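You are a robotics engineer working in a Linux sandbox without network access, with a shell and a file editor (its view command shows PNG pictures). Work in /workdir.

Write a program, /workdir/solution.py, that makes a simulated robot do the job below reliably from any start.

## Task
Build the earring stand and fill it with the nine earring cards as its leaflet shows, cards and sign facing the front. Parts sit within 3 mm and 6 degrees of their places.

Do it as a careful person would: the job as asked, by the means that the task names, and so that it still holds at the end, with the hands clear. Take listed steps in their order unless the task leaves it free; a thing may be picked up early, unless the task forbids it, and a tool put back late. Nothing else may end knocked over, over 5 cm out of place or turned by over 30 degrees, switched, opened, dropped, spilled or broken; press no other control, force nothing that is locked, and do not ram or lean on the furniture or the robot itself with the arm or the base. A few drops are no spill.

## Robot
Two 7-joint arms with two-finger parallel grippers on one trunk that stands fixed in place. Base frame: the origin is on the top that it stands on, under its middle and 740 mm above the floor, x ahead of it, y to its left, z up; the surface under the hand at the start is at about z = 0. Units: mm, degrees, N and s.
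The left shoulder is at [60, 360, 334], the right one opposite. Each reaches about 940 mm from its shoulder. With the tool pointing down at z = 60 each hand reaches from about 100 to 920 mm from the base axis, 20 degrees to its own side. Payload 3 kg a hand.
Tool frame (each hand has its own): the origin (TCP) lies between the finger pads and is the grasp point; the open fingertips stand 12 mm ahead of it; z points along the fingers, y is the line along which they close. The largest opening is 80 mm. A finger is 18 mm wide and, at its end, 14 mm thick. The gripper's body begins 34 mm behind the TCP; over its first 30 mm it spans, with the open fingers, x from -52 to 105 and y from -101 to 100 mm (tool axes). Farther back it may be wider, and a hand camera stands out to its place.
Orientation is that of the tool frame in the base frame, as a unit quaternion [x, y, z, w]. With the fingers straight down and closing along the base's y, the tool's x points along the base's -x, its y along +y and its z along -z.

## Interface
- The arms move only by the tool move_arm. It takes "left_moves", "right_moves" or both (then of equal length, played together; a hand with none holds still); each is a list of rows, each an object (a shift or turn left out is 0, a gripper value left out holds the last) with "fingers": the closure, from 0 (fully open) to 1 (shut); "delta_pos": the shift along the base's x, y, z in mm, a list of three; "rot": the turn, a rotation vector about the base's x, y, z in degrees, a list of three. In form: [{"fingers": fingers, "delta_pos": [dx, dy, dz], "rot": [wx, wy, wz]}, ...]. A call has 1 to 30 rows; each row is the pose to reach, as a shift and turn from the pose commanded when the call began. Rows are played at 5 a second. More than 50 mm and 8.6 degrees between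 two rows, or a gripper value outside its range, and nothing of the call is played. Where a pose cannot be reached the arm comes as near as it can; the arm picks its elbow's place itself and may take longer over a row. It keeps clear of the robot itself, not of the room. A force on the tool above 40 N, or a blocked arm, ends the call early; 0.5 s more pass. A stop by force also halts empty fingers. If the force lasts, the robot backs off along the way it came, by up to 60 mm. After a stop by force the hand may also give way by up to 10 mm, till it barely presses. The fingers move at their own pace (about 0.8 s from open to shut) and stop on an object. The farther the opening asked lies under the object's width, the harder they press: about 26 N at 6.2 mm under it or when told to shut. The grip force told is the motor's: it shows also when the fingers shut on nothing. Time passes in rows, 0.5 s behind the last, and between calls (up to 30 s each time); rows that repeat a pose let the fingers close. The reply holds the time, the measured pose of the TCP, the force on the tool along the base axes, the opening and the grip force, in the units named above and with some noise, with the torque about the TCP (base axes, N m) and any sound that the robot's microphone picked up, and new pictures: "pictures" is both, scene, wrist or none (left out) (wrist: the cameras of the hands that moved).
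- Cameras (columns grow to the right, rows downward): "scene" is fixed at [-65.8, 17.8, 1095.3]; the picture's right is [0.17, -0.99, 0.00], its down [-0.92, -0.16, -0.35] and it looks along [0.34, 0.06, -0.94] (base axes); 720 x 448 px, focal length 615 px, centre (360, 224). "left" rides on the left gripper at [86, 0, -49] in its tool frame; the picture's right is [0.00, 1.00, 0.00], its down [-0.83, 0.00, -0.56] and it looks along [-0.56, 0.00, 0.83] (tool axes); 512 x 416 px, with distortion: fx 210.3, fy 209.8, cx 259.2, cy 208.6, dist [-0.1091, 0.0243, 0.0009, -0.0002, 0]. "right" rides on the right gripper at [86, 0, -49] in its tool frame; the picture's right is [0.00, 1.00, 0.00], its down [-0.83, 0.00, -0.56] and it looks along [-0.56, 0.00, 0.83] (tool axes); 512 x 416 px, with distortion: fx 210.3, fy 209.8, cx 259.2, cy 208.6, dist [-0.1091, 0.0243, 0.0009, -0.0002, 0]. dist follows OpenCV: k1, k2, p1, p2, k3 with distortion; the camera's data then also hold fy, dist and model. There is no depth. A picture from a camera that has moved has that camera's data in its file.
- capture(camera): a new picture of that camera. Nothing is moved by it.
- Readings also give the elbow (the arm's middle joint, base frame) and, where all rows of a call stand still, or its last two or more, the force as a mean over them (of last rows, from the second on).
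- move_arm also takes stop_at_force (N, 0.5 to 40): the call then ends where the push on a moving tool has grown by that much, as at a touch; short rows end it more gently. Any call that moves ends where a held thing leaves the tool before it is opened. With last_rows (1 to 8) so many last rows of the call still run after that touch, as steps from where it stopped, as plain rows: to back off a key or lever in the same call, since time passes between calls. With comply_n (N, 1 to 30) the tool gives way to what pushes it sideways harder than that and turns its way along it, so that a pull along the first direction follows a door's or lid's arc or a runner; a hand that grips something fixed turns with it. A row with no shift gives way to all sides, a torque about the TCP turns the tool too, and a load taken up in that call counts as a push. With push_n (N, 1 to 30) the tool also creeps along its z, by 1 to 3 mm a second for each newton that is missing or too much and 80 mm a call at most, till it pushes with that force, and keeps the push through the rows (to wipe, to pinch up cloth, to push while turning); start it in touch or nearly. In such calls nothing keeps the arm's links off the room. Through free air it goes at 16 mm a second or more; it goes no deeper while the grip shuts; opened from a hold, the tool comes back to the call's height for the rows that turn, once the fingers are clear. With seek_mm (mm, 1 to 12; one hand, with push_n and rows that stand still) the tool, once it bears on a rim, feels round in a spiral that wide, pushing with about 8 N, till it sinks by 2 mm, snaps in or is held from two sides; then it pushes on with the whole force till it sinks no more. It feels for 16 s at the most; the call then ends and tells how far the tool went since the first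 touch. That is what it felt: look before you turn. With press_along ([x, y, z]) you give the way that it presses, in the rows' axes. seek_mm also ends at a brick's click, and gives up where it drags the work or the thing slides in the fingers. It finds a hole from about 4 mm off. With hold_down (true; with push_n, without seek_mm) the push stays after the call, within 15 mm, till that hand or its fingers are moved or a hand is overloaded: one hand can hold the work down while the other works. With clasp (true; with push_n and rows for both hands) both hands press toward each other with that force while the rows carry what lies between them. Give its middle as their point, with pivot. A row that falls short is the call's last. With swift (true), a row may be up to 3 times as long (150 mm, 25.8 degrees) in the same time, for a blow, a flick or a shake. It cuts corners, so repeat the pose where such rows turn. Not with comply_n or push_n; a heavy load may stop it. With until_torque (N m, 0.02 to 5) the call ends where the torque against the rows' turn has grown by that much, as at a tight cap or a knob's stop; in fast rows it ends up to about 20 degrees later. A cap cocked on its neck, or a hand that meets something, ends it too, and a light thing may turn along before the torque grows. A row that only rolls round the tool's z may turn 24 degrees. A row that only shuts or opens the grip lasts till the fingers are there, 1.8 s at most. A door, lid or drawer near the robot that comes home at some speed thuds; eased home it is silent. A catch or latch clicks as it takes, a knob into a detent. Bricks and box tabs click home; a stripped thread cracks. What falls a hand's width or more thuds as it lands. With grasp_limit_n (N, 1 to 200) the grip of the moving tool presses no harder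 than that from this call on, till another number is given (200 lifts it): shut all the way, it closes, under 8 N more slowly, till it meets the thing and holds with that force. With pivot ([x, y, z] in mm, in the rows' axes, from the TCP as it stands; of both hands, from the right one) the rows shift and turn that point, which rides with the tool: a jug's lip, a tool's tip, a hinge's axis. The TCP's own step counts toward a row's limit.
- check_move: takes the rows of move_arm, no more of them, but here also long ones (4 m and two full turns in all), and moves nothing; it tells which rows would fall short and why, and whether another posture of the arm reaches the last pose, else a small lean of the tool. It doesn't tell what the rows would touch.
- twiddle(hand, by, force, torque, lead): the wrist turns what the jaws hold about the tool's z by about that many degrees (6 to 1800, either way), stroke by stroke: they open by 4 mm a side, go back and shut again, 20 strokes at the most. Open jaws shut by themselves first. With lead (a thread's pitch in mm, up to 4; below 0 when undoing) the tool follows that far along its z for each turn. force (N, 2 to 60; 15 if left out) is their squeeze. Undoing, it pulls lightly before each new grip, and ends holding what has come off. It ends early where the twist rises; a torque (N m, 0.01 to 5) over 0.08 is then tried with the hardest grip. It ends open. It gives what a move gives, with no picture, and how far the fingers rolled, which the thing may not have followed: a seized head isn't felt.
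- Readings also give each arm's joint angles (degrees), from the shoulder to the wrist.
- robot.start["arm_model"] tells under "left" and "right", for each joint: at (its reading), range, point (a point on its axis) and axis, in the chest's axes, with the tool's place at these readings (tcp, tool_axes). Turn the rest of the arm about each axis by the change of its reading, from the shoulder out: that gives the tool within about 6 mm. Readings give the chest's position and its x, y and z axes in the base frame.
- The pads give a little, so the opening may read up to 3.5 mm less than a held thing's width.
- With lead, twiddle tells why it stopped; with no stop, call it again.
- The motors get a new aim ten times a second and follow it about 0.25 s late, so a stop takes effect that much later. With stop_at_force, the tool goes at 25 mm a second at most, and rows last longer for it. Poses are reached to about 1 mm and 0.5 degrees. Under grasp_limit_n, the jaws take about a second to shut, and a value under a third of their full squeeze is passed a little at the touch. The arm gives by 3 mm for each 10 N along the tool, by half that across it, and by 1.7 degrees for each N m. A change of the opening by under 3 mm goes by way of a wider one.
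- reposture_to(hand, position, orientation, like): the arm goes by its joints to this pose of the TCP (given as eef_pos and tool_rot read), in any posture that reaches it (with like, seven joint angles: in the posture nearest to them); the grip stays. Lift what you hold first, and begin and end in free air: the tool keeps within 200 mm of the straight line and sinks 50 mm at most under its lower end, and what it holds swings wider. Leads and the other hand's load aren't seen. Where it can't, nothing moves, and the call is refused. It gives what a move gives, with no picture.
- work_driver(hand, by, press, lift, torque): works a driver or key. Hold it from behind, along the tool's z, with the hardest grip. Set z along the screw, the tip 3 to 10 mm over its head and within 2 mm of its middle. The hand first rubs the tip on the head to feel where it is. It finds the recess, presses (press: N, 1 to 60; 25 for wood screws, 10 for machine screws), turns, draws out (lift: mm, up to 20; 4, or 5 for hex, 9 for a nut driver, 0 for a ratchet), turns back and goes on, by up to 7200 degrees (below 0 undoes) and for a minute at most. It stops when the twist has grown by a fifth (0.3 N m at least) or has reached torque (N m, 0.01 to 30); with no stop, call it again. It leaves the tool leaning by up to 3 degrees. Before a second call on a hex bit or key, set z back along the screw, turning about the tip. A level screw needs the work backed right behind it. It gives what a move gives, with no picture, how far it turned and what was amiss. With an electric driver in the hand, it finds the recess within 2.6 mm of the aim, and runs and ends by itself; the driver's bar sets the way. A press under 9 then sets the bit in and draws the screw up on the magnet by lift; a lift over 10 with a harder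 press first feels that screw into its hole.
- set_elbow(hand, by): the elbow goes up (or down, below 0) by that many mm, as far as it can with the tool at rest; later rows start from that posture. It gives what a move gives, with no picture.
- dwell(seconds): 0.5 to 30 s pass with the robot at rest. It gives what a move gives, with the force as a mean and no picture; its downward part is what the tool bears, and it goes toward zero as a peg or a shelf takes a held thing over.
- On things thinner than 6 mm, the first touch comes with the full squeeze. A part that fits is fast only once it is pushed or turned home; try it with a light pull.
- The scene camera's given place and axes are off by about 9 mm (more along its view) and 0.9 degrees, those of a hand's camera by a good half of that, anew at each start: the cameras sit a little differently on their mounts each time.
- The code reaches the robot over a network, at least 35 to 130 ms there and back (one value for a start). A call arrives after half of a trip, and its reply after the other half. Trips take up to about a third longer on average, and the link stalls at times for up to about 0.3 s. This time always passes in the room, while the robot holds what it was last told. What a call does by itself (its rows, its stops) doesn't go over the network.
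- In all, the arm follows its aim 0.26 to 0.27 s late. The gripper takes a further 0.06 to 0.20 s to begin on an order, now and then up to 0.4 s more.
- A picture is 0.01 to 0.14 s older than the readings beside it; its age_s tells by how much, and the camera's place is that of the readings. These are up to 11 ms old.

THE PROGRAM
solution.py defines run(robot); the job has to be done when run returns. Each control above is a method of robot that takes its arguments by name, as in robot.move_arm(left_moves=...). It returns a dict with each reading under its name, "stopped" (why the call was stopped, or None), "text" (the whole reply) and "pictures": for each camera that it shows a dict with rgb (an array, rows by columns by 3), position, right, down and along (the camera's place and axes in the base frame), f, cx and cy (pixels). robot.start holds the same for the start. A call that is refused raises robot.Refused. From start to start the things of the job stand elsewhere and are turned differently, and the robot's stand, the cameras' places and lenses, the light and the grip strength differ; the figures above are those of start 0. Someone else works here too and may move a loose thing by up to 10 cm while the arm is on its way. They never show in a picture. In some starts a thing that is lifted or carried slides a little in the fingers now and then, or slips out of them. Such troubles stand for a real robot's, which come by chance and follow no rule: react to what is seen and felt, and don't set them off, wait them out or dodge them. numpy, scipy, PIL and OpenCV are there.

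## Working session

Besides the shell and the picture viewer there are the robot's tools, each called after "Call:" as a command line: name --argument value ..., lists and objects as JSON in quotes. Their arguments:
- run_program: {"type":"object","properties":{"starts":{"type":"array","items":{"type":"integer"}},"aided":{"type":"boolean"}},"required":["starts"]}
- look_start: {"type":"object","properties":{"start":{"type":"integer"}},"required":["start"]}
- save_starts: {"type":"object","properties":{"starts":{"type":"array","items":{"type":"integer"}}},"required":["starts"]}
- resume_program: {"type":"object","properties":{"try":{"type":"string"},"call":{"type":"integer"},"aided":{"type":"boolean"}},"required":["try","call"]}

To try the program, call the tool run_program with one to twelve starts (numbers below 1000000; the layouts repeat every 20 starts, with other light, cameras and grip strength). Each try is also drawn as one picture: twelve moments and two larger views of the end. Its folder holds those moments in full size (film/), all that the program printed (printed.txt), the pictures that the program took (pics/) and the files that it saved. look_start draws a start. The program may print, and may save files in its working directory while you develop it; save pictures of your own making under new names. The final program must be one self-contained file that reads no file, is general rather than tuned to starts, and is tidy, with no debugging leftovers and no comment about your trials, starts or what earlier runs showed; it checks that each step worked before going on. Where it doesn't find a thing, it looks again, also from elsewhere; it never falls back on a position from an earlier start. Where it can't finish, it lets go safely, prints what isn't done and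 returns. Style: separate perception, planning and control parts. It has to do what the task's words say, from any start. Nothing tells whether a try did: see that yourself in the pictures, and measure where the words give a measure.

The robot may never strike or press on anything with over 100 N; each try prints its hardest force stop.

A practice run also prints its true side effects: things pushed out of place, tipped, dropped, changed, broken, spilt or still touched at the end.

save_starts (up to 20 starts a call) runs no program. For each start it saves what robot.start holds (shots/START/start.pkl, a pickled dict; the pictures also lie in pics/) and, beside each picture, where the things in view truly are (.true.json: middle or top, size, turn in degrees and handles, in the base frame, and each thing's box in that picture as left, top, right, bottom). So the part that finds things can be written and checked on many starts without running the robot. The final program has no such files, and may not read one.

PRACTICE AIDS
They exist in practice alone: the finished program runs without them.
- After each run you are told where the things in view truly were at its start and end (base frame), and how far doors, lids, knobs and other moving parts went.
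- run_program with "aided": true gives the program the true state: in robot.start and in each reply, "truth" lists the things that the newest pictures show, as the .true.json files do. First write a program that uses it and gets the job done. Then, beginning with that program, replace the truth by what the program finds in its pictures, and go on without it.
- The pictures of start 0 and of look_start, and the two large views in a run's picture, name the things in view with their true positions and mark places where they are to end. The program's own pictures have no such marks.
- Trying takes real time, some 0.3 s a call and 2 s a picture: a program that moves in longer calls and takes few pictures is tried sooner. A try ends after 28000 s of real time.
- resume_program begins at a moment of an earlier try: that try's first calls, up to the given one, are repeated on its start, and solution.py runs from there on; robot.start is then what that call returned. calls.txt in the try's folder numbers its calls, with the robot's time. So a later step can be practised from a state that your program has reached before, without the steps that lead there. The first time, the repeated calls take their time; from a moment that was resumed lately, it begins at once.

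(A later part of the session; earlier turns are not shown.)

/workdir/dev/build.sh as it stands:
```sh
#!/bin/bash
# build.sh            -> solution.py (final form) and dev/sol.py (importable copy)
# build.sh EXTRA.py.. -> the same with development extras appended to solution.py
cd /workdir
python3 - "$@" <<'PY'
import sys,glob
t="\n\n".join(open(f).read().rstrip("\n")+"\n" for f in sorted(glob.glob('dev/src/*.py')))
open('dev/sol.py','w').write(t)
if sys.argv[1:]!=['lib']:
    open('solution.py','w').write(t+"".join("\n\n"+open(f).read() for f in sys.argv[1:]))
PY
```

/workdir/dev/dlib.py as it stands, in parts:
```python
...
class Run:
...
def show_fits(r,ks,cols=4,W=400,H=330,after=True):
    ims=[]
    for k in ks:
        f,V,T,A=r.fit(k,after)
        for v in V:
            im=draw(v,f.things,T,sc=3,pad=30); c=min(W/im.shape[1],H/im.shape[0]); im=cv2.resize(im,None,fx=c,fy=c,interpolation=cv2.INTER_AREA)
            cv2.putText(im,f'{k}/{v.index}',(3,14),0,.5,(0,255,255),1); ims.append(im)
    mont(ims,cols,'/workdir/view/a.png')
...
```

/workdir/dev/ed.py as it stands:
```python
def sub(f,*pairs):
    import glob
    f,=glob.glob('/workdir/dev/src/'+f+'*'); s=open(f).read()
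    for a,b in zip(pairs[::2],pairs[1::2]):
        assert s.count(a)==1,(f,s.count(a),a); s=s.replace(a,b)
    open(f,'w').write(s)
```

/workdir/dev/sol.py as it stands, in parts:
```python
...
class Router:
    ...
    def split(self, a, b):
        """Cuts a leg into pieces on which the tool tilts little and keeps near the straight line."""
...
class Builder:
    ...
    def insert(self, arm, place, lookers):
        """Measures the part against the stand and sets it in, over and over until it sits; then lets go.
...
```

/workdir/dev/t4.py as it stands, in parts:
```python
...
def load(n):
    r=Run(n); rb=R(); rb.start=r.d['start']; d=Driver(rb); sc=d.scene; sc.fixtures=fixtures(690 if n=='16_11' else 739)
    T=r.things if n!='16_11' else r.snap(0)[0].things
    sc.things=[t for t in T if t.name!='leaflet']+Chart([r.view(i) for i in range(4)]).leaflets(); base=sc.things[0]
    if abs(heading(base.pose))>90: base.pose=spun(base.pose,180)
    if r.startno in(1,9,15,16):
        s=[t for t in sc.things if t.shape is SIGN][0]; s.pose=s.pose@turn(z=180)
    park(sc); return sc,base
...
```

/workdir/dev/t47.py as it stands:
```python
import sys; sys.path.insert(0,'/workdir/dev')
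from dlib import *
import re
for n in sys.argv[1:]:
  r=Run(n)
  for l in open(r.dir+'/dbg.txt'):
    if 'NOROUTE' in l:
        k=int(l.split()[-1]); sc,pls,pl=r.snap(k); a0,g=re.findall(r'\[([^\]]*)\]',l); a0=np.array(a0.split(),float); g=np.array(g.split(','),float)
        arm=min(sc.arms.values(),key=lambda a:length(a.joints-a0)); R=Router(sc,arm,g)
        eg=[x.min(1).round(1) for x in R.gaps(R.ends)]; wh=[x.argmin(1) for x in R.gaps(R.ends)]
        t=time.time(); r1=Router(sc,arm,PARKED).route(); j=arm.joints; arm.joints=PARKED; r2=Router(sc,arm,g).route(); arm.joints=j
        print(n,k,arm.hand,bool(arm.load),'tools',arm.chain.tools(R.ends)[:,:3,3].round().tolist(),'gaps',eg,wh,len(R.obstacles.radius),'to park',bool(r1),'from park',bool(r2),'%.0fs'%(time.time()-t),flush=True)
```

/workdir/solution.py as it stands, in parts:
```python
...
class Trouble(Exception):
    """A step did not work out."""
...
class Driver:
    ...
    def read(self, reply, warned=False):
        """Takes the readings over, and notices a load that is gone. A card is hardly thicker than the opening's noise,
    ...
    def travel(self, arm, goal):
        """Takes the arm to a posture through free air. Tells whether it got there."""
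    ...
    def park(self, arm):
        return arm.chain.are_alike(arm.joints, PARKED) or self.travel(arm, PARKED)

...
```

```bash
cd /workdir; sed -n 433,440p runs/047_start144/dbg.txt | cut -c1-150; dev/py - <<'E'
import sys; sys.path.insert(0,'dev')
from dlib import *
r=Run('47_144'); show_fits(r,[124,125,140],cols=3,W=450,H=420)
E
sed -n 1,242p dev/src/21_fit.py
```

```text
 glide 858 r TOUCH togo [-0.96 0.22 -2.61] off [0.96 -0.22 0. ] [0. 0. -0.] F [0.5, 0.3, 1.0] w 1.1
 LOWER True h 3.3
 fit141 daisy card [96, 97] [0.02 0.1 0.15 -0.08 -1.25 0.45] agree 0.87 doubt 1.14
 flips daisy card [96, 97] [0.02 -0. 0. 0. ] 
 holds [0.41 0.1 0.15 -0.1 -5.75 0.44]
== right card on the bottom rail call 865 t 1376 snap 45
 FETCH drop card [267.59 171.43 5. ] right grasp [0. 0. 67.] [0. -0.28 -0.96] w1.5 r0 cost 0.3 [61. 34. 8. 109. -6. 54. 5.] call 865 t 1376 snap 46
 fit142 card block [98] [0.09 -0.02 -0. -0. -0. -0.12] agree 0.89 doubt 0.82
class Outline:
    """The points of a thing's edges that a view shows. On a rim the thing ends; `out` points away from it."""

    def __init__(self, thing, view, things):
        edges, eye = thing.shape.edges, carry(inverse(thing.pose), view.pose[:3, 3])
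        rays, distances = unit(eye - edges.point), length(eye - edges.point)
        facing = dot(edges.normals, rays[:, None])
        breadths = np.abs(facing) * edges.widths
        rim = (facing.max(1) > 0) & (facing.min(1) <= 0)
        crease = ((facing.min(1) > 0) & (dot(edges.normals[:, 0], edges.normals[:, 1]) < 0.5)
                  & (breadths.min(1) * view.picture["f"] > 3 * distances))
        keep = np.flatnonzero((rim | crease) & (distances > 40))
        keep = keep[~thing.shape.core.hide(eye, edges.point[keep] + 0.05 * edges.normals[keep].sum(1))]
        cover = solids_of(other for other in things if other is not thing).grown(1.5)
        keep = keep[view.shows(carry(thing.pose, edges.point[keep]), cover)]
        out = unit(np.cross(edges.along[keep], rays[keep]))
        out *= np.where(dot(out, edges.normals[keep].sum(1)) < 0, -1, 1)[:, None]
        self.thing, self.view = thing, view
        self.rim, self.breadth = rim[keep], breadths[keep].sum(1)
        self.local = edges.point[keep], edges.along[keep], out
        self.update()

    def update(self):
        """Follows a small change of the thing's or the view's pose."""
        point, along, out = self.local
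        rotation = self.thing.pose[:3, :3]
        self.point, self.out = carry(self.thing.pose, point), out @ rotation.T
        self.pixel, ahead, outside = self.view.pixels(self.point + 0.1 * np.array([0 * out, along @ rotation.T, self.out]))
        self.tangent = unit(ahead - self.pixel)
        across = outside - self.pixel
        across -= self.tangent * dot(across, self.tangent)[:, None]
        self.normal, self.scale = unit(across), np.maximum(length(across) / 0.1, 0.05)

    def measure(self, reach):
        """Looks up to `reach` pixels to both sides for the picture's edge: its place and how much it counts."""
        steps = np.arange(-reach - 1.5, reach + 1.6, 0.5)
        lines = self.pixel[:, None] + self.normal[:, None] * steps[:, None]
        strips = lines[:, None] + np.array([-1.0, 0, 1])[:, None, None] * self.tangent[:, None, None]
        profile = self.view.colours(strips, cv2.INTER_CUBIC).mean(1)
        slope = length((profile[:, 3:] - profile[:, :-3]) @ TO_TONE.T * (1.7, 1.5, 1.5))
        steps = steps[2:-3] + 0.25
        before, here, after = slope[:, :-2], slope[:, 1:-1], slope[:, 2:]
        peaks = np.sqrt(here) * (here >= before) * (here > after) * np.exp(-0.5 * (steps / reach) ** 2)
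        own = likeness(self.view.tones_of(profile[self.rim]), self.thing.shape.material)
        peaks[self.rim] *= 1 + 0.7 * (own[:, :-5] - own[:, 5:])
        best = np.arange(len(peaks)), peaks.argmax(1)
        bend = np.maximum(2 * here[best] - before[best] - after[best], 1e-3)
        offset = steps[best[1]] + np.clip(0.25 * (after[best] - before[best]) / bend, -0.25, 0.25)
        self.found = self.pixel + self.normal * offset[:, None]
        self.worth = (peaks[best] > 0) * np.clip((here[best] - 4) / 12, 0, 1)

    def misses(self):
        return dot(self.found - self.pixel, self.normal)

    def matches(self):
        """From 0 to 1 for each point: whether the picture has an edge right there, with the thing's colour inside it."""
        self.measure(2.0)
        inside = self.point - self.out * np.minimum(2.5 / self.scale, self.breadth / 2)[:, None]
        own = np.minimum(0.4 + 2 * likeness(self.view.tones(inside), self.thing.shape.material), 1)
        return own * np.minimum(2 * self.worth, 1) * np.clip(2 - np.abs(self.misses()), 0, 1)

    def slopes(self, frame):
        """How many pixels each point goes outward for a mm or a degree of motion in the frame."""
        push = self.out * self.scale[:, None]
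        return np.c_[push @ frame[:3, :3], np.radians(np.cross(self.point - frame[:3, 3], push) @ frame[:3, :3])]


class Freedom:
    """Things that may shift and turn together, in the axes of a frame and by about the given spread.
    `loose` tells in which of these six ways they may also have gone much farther."""

    def __init__(self, things, frame, spread, loose=1):
        self.things, self.frame, self.spread, self.loose = things, frame, np.maximum(spread, 1e-3), np.array(loose)
        self.origins = [inverse(frame) @ thing.pose for thing in things]
        self.six = np.zeros(6)
        self.covariance = np.diag(self.spread ** 2)

    def set(self, six):
        self.six = six
        for thing, origin in zip(self.things, self.origins):
            thing.pose = self.frame @ motion(six) @ origin

    def doubt(self):
        """The standard deviation of the worst known corner."""
        arms = np.concatenate([carry(origin, t.shape.corners) for t, origin in zip(self.things, self.origins)])
        slopes = [np.c_[np.eye(3), np.radians(np.cross(np.eye(3), arm).T)] for arm in arms]
        return np.sqrt(max(np.trace(slope @ self.covariance @ slope.T) for slope in slopes))


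def search(freedom, views, things, random, trials=450):
    """Moves the free things to where their rims part their own colour from another one, trying many poses."""
    best = freedom.six[None]
    for narrowing, pixels in ((1.2, 12.0), (0.5, 8.0), (0.25, 5.0), (0.12, 3.5), (0.06, 2.5)):
        noise = random.normal(0, freedom.spread, (trials, 6))
        single = np.eye(6)[random.choice(6, trials // 3, p=freedom.spread / freedom.spread.sum())]
        noise *= np.r_[np.zeros((len(best), 6)), 1.2 * single, np.full((trials, 6), narrowing)][:trials]
        sixes = np.resize(best, (trials, 6)) + noise
        turns = freedom.frame[:3, :3] @ Rotation.from_rotvec(sixes[:, 3:], degrees=True).as_matrix()
        shifts = carry(freedom.frame, sixes[:, :3])
        to_frame = inverse(freedom.frame @ motion(freedom.six))
        outlines = [Outline(thing, view, things) for thing in freedom.things for view in views]
        stride = sum(line.rim.sum() for line in outlines) // 160 + 1
        scores = [np.zeros((trials, 1))]
        for line in outlines:
            rim = np.flatnonzero(line.rim)[::stride]
            far = random.uniform(1.2, pixels, len(rim)) / line.scale[rim]
            offsets = np.array([-np.minimum(far, line.breadth[rim] / 2), far])
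            probes = carry(to_frame, line.point[rim] + offsets[..., None] * line.out[rim]).reshape(-1, 3)
            tones = line.view.tones((probes @ turns.transpose(0, 2, 1) + shifts[:, None]).astype(np.float32))
            inside, outside = np.split(tones, 2, axis=1)
            own = likeness(inside, line.thing.shape.material)
            scores.append((0.15 + 0.85 * own) * (0.25 + 0.75 * contrast(inside, outside)))
        score = np.concatenate(scores, axis=1).mean(1) - 0.002 * np.sum((sixes / freedom.spread) ** 2, axis=1)
        best = sixes[np.argsort(-score)[:6]]
        freedom.set(best[0])


VIEW_SPREAD = np.array([0.4, 0.4, 0.4, 0.08, 0.08, 0.08])
MOUNT_SPREAD = np.array([6.0, 6.0, 6.0, 0.5, 0.5, 0.5])


def refine(freedoms, views, things, anchors=(), reaches=(3.0, 2.0, 1.5), mounts=()):
    """Fits the free things, the views' slack and the given mounts to the edges in the pictures.
    The anchors stay where they are and so tie the views down."""
    owners = {thing: k for k, freedom in enumerate(freedoms) for thing in freedom.things}
    spreads = np.concatenate([f.spread for f in freedoms] + [VIEW_SPREAD] * len(views) + [MOUNT_SPREAD] * len(mounts))
    for reach in reaches:
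        outlines = [Outline(thing, view, things) for thing in (*owners, *anchors) for view in views]
        outlines = [line for line in outlines if len(line.point)]
        for line in outlines:
            line.measure(reach)
        for tolerance in (reach / 2, reach / 3, reach / 4):
            state = np.concatenate([f.six for f in freedoms] + [six_of(view.slack) for view in views]
                                   + [six_of(inverse(GIVEN_MOUNT) @ mount) for mount in mounts])
            matrix, vector = np.diag(spreads ** -2), -state / spreads ** 2
            for line in outlines:
                line.update()
                camera = -line.slopes(line.view.pose)
                blocks = {len(freedoms) + views.index(line.view): camera}
                blocks.update({len(freedoms) + len(views) + k: camera
                               for k, mount in enumerate(mounts) if mount is line.view.mount})
                if line.thing in owners:
                    freedom = freedoms[owners[line.thing]]
                    blocks[owners[line.thing]] = line.slopes(freedom.frame @ shift(*freedom.six[:3]))
                columns = (6 * np.array(list(blocks))[:, None] + np.arange(6)).ravel()
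                slopes, misses = np.hstack(list(blocks.values())), line.misses()
                weighted = slopes.T * line.worth / (1 + (misses / tolerance) ** 2)
                matrix[np.ix_(columns, columns)] += weighted @ slopes
                vector[columns] += weighted @ misses
            covariance = np.linalg.inv(matrix)
            steps = iter((covariance @ vector).reshape(-1, 6))
            for k, freedom in enumerate(freedoms):
                freedom.set(freedom.six + next(steps))
                freedom.covariance = covariance[6 * k:6 * k + 6, 6 * k:6 * k + 6]
            for view in views:
                view.slack = view.slack @ motion(next(steps))
            for mount in mounts:
                mount[:] = mount @ motion(next(steps))


def agreement(subjects, views, things):
    """From 0 to 1: how well the pictures bear out the subjects' edges and colours.
    A few points prove little, and neither does the colour of what shows only as a thin strip."""
    edges, colours, weights = [np.zeros(5 * max(len(views) - 1, 1))], [0.5], [1.0]
    for thing, view in itertools.product(subjects, views):
        shape, line = thing.shape, Outline(thing, view, things)
        edges.append(line.matches()[line.rim])
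        cover = Solids.join([solids_of(other for other in things if other is not thing), shape.trim.at(thing.pose)])
        inner = carry(thing.pose, shape.inner)
        pixels = view.pixels(inner[view.shows(inner, cover)])
        if len(pixels) > 3:
            colours.append(likeness(view.tones_of(view.colours(pixels)), shape.material).mean())
            weights.append(len(pixels) * min(np.linalg.eigvalsh(np.cov(pixels.T))[0] / 20 + 0.05, 1))
    return min(np.concatenate(edges).mean(), 1.3 * np.average(colours, weights=weights))


def marking_evidence(thing, pose, views, things):
    """Above 0 if the pictures show the thing's markings where that pose has them, below 0 if they show none there."""
    cover, evidence = solids_of(other for other in things if other is not thing), 0.0
    for marking, view in itertools.product(thing.shape.markings, views):
        points, plain = carry(pose, marking.points), carry(pose, marking.plain)
        ray = view.pose[:3, 3] - points.mean(0)
        weight = (dot(unit(ray), pose[:3, :3] @ marking.normal) - 0.2) * 200 / length(ray) / len(points)
        marked, plain = (view.tones(group[view.shows(group, cover)]) for group in (points, plain))
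        if weight > 0 and len(plain):
            own = np.average(plain, axis=0, weights=likeness(plain, thing.shape.material) + 1e-3)
            evidence += weight * np.sum(contrast(marked / marking.boldness, own / marking.boldness) - 0.45)
    return evidence


def settle_flip(thing, views, things):
    """Turns the thing the way round that its markings speak for, and notes which flips they leave open.
    A flip that was ruled out takes strong evidence."""
    flips = [shift(), *thing.shape.flips]
    credit = [0.35] + [0.32 * any(np.allclose(flip, other) for other in thing.open_flips) for flip in flips[1:]]
    evidence = np.add(credit, [marking_evidence(thing, thing.pose @ flip, views, things) for flip in flips])
    best, *others = np.argsort(-evidence)
    thing.pose = thing.pose @ flips[best]
    thing.open_flips = [inverse(flips[best]) @ flips[k] for k in others if evidence[k] > evidence[best] - 0.2]


def settle_ends(thing, views, things):
    """Slides a slender thing along itself to where the pictures show its ends, which its long edges can't tell."""
    start, axis = thing.pose, np.eye(3)[thing.shape.size.argmax()]

    def evidence(distance):
        thing.pose = start @ shift(*distance * axis)
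        outlines = [Outline(thing, view, things) for view in views]
        ends = sum(np.sum((line.matches() - 0.5) * line.rim * (line.local[2] @ axis) ** 2) for line in outlines)
        return ends + 50 * agreement([thing], views, things) - 4 * (distance != 0)

    best = max(range(-26, 27), key=evidence)
    thing.pose = start @ shift(*best * axis)


FOUND, CERTAIN = 0.55, 0.82


def locate(freedom, views, things, anchors=(), widenings=(1, 1, 1)):
    """Finds the free things near where they are thought to be, and returns the agreement. Each attempt searches
    in the spread times a widening, or not at all if that is 0. Things that aren't found stay where they were."""
    spread, slacks, results = freedom.spread, [view.slack for view in views], []
    for attempt, widening in enumerate(widenings):
        freedom.spread = spread * np.maximum(widening * freedom.loose, 1)
        if widening:
            search(freedom, views, things, np.random.default_rng(attempt))
        refine([freedom], views, things, anchors)
        agreed = agreement(freedom.things, views, things)
        results.append((agreed - 0.03 * np.log2(1 + widening), agreed, freedom.six, freedom.covariance,
                        [view.slack for view in views]))
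        freedom.set(np.zeros(6))
        for view, slack in zip(views, slacks):
            view.slack = slack
        if agreed > CERTAIN:
            break
    _, agreed, six, freedom.covariance, slacks = max(results, key=lambda result: result[0])
    freedom.spread = spread
    if agreed > FOUND:
        freedom.set(six)
        for view, slack in zip(views, slacks):
            view.slack = slack
    return agreed
```

View /workdir/view/a.png

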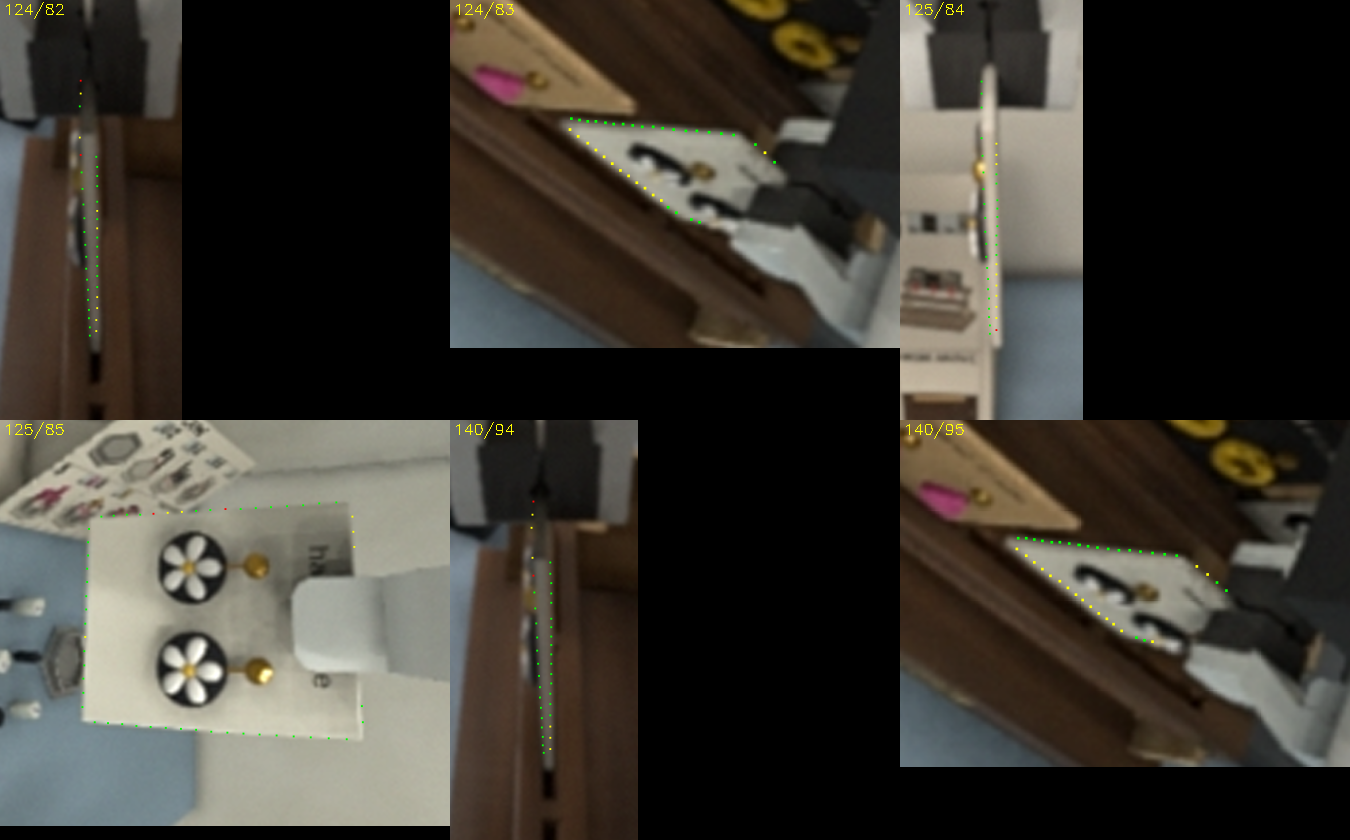

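```bash
cd /workdir; dev/py - <<'E'
import glob,re,numpy as np,pickle
n=0
for f in sorted(glob.glob('runs/04[2567]_start*/dbg.txt')):
    prev=0
    for l in open(f):
        m=re.match(r' glide (\d+) . (TOUCH )?togo \[([^\]]*)\] off \[([^\]]*)\]',l)
        if m:
            n+=1; off=np.linalg.norm(np.array(m[4].split(),float))
            if not m[2] and off>2.1 and prev<2.1: print(f[5:17],l.strip()[:140])
            prev=off
print(n)
d=pickle.load(open('runs/047_start152/dbg.pkl','rb'))
for c in d['calls'][1108:1114]: print(c['n'],c['k'],c['t'],c['stopped'],len(c['kw'].get('right_moves',[])),c['kw'].get('stop_at_force'),np.round(c['kw'].get('right_moves',[{'delta_pos':0}])[-1]['delta_pos'],1))
E
sed -n 1109,1114p runs/047_start152/calls.txt
```

```text
042_start88/ glide 454 r togo [-0.96 0.83 -1.71] off [0.96 -0.83 1.71] [0. 0.12 -0.09] F [-0.9, -0.9, 2.5] w 1.1
042_start88/ glide 755 r togo [0.96 -0.99 -2.07] off [-0.96 0.99 2.07] [-0.12 -0.13 0.1 ] F [1.4, -0.1, 0.8] w 1.3
042_start88/ glide 941 r togo [-0.01 -0.96 -1.93] off [0.01 0.96 1.93] [-0.1 -0.02 0.06] F [0.6, 0.2, 1.8] w 21.8
042_start90/ glide 143 l togo [-0.35 0.09 -2.1 ] off [0.35 -0.09 2.1 ] [-0.25 -0.12 0.13] F [-0.5, 0.9, 4.9] w 5.6
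042_start91/ glide 375 r togo [0.02 1.27 -1.93] off [-0.02 -1.27 1.93] [-0.01 0.19 -0.03] F [0.2, 0.5, 2.6] w 1.3
042_start91/ glide 930 r togo [-0.16 0.02 -2.14] off [0.16 -0.02 2.14] [-0.01 -0.11 -0.08] F [-0.2, -0.7, 5.1] w 21.8
042_start92/ glide 1354 r togo [-2.38 2.3 -1.81] off [2.38 -2.3 1.81] [-0.06 0.14 0.12] F [-1.5, 0.1, -0.8] w 1.2
042_start94/ glide 218 r togo [0.41 -0.25 -2.15] off [-0.41 0.25 2.15] [-0.07 -0.18 -0.05] F [-1.0, -0.9, 2.8] w 17.5
042_start99/ glide 121 l togo [-0.33 0.14 -2.2 ] off [0.33 -0.14 2.2 ] [0.17 -0.17 0.01] F [-1.2, 0.4, 4.2] w 5.5
045_start100 glide 107 l togo [1.41 -1.81 0.4 ] off [-1.41 1.81 -0.4 ] [-0.08 -0.3 0.34] F [-0.7, 0.0, -0.4] w 5.5
045_start103 glide 106 r togo [0.16 -0.38 -2.17] off [-0.16 0.38 2.17] [0.07 0.05 -0.03] F [-1.3, 0.2, 4.0] w 5.5
045_start105 glide 114 l togo [-0. 0.33 -2.13] off [0. -0.33 2.13] [-0.04 0.07 0. ] F [-0.6, 1.3, 5.3] w 5.9
045_start105 glide 1125 l togo [0.14 -0.04 -2.31] off [-0.14 0.04 2.31] [0.13 0.06 0.03] F [0.2, 0.5, 2.7] w 21.9
045_start106 glide 267 r togo [-0.58 0.83 -2.2 ] off [0.58 -0.83 2.2 ] [0.11 0.03 -0.04] F [0.5, 0.0, 2.9] w 18.0
045_start106 glide 877 l togo [0.84 0.24 -2.2 ] off [-0.84 -0.24 2.2 ] [0.13 -0.16 0.01] F [0.5, 0.6, 3.0] w 21.6
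045_start112 glide 1221 r togo [1.08 0.93 -2.72] off [-1.08 -0.93 2.72] [0.24 -0.15 0.03] F [1.1, -0.1, 1.2] w 1.5
045_start117 glide 788 l togo [1.39 -1.55 -0.3 ] off [-1.39 1.55 0.3 ] [0.06 0.1 -0.08] F [0.9, -0.9, 0.2] w 11.1
045_start119 glide 128 l togo [-0.26 -0.61 -2.24] off [0.26 0.61 2.24] [-0.17 -0.18 0.05] F [0.2, -1.2, 3.7] w 5.3
045_start119 glide 350 r togo [0.39 2.02 0.63] off [-0.39 -2.02 -0.63] [0.08 -0.24 -0.2 ] F [0.1, 0.0, -0.3] w 1.4
046_start120 glide 141 l togo [-0.6 0.54 -1.98] off [0.6 -0.54 1.98] [-0.01 0.06 0. ] F [-1.1, 0.1, 2.4] w 5.5
046_start120 glide 458 r togo [0.78 -0.12 -1.98] off [-0.78 0.12 1.98] [0.06 -0.07 0. ] F [0.2, -0.3, 2.2] w 49.8
046_start121 glide 1018 l togo [-0.65 0.82 -1.97] off [0.65 -0.82 1.97] [0.03 0.06 0.24] F [-0.1, 1.1, 4.7] w 11.2
046_start131 glide 912 l togo [-1.01 1.31 -1.63] off [1.01 -1.31 1.63] [-0.07 -0.15 -0.04] F [-0.4, 0.0, 3.9] w 11.3
046_start132 glide 364 l togo [-1.13 0.06 -2.12] off [1.13 -0.06 2.12] [0.08 0.16 -0.11] F [-2.8, 0.0, 5.4] w 5.3
046_start132 glide 1380 r togo [0.77 0.55 -2.37] off [-0.77 -0.55 2.37] [0.4 0.08 -0.06] F [0.2, 0.4, 2.1] w 1.4
046_start134 glide 247 r togo [-1.5 1.17 -1.1 ] off [1.5 -1.17 1.1 ] [0.01 0.14 -0.21] F [0.4, 0.0, 0.5] w 32.0
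046_start136 glide 253 r togo [-0.04 1.2 -1.9 ] off [0.04 -1.2 1.9 ] [-0.08 0.08 -0.15] F [-0.2, 0.6, 0.0] w 17.3
046_start136 glide 967 l togo [0.34 -0.89 -2.11] off [-0.34 0.89 2.11] [0.12 -0.11 -0.13] F [0.6, -0.9, 2.1] w 21.7
046_start142 glide 190 l togo [-0.84 -0.17 -2.03] off [0.84 0.17 2.03] [0.29 0.24 -0.05] F [-0.9, 0.2, 7.1] w 5.6
046_start142 glide 1246 r togo [0.44 0.18 -2.58] off [-0.44 -0.18 2.58] [-0.06 -0.1 0.1 ] F [0.4, -0.5, 2.3] w 1.2
047_start144 glide 1110 l togo [0.38 0.13 -2.09] off [-0.38 -0.13 2.09] [0. 0.05 0.21] F [-0.2, 0.3, 1.7] w 22.0
047_start145 glide 775 l togo [-0.49 0.66 -2.45] off [0.49 -0.66 2.45] [0.02 -0.01 0.06] F [0.6, 0.2, 4.9] w 11.8
047_start147 glide 738 r togo [1.17 0.06 -1.86] off [-1.17 -0.06 1.86] [-0.11 -0.3 -0.2 ] F [-0.2, 1.0, -0.2] w 1.2
047_start152 glide 1111 r togo [0.31 0.86 -2.21] off [-0.31 -0.86 2.21] [0.14 -0.1 0.02] F [1.1, 0.3, 1.2] w 1.3
047_start152 glide 1268 l togo [-0.81 0.32 -2.06] off [0.81 -0.32 2.06] [-0.02 0.02 -0.1 ] F [0.6, 0.1, 5.1] w 11.4
047_start153 glide 350 r togo [0.68 -0.83 -1.98] off [-0.68 0.83 1.98] [-0.16 0.14 -0.12] F [-0.3, -0.2, 2.7] w 17.6
047_start153 glide 931 l togo [-0.3 1.38 -1.65] off [0.3 -1.38 1.65] [0.02 -0.03 -0.1 ] F [-0.7, 1.3, 1.8] w 11.1
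047_start155 glide 1115 l togo [0.27 1.21 -1.7 ] off [-0.27 -1.21 1.7 ] [-0.12 -0.1 -0.29] F [0.4, -0.3, 2.5] w 21.9
047_start159 glide 273 l togo [-0.57 0.58 -2.15] off [0.57 -0.58 2.15] [0.05 -0. -0.11] F [1.8, 0.6, 3.9] w 17.6
047_start162 glide 195 l togo [-0.88 -0.29 -2.04] off [0.88 0.29 2.04] [-0.11 -0.2 0. ] F [2.4, -0.5, 4.2] w 5.7
047_start172 glide 936 r togo [-0.63 1.07 -1.76] off [0.63 -1.07 1.76] [-0. 0.24 0.22] F [-0.2, -0.7, -0.1] w 1.2
047_start172 glide 1124 l togo [0.26 -1.11 -1.97] off [-0.26 1.11 1.97] [-0.37 -0.05 0.1 ] F [0.4, -0.3, 3.6] w 11.6
047_start172 glide 1160 l togo [-1.7 -0.22 -1.74] off [1.7 0.22 1.74] [-0.04 0.07 -0.35] F [-1.1, 0.0, 5.4] w 11.2
6155
1109 move_arm 1775.6 None 5 3.5 [-0.  -4.2 -0. ]
1110 move_arm 1777.8 None 8 3.5 [ 0.2  7.5 -1.3]
1111 move_arm 1780.0 None 8 3.5 [ 0.9  0.8 -7.4]
1112 move_arm 1782.0 None 7 2 [ 0.   0.  -2.5]
1113 move_arm 1784.8 None 11 None [-3.7  0.4 33.3]
1114 dwell 1785.8 None 0 None 0
1109 1777.8 s move_arm
1110 1780.0 s move_arm
1111 1782.0 s move_arm
1112 1784.8 s move_arm
1113 1785.8 s dwell
1114 1785.9 s capture
```

```bash
cd /workdir; dev/py - <<'E'
import sys; sys.path.insert(0,'dev')
from ed import sub
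sub('31','''        random = np.random.default_rng(len(self.barred))
        trees = [[[end]] for end in self.ends]
''','''        random, trees = self.RANDOM, [[[end]] for end in self.ends]
''','''    SWEEP = np.array([1.5, 1.5, 1.0, 1.0, 0.6, 0.6, 0.35])
''','''    SWEEP = np.array([1.5, 1.5, 1.0, 1.0, 0.6, 0.6, 0.35])
    RANDOM = np.random.default_rng(0)
''')
sub('40','''        if not self.travel(arm, goal):
            raise Trouble(f"the {arm.hand} arm finds no way")
''','''        """Takes the arm to a posture, by way of its parking place if need be."""
        if not (self.travel(arm, goal) or self.park(arm) and self.travel(arm, goal)):
            raise Trouble(f"the {arm.hand} arm finds no way")
''')
E
dev/build.sh lib; dev/py dev/t47.py 47_172 | cut -c1-200; dev/build.sh dev/x_debug.py dev/x_job.py; cp -r dev/src dev/src_048; python3 -c "import ast;ast.parse(open('solution.py').read())"
```

```text
47_172 3 left False tools [[290.0, 360.0, 762.0], [410.0, 29.0, 170.0]] gaps [array([30., 30.]), array([67. , 46.3])] [array([0, 0]), array([5, 5])] 105 to park True from park True 6s
```

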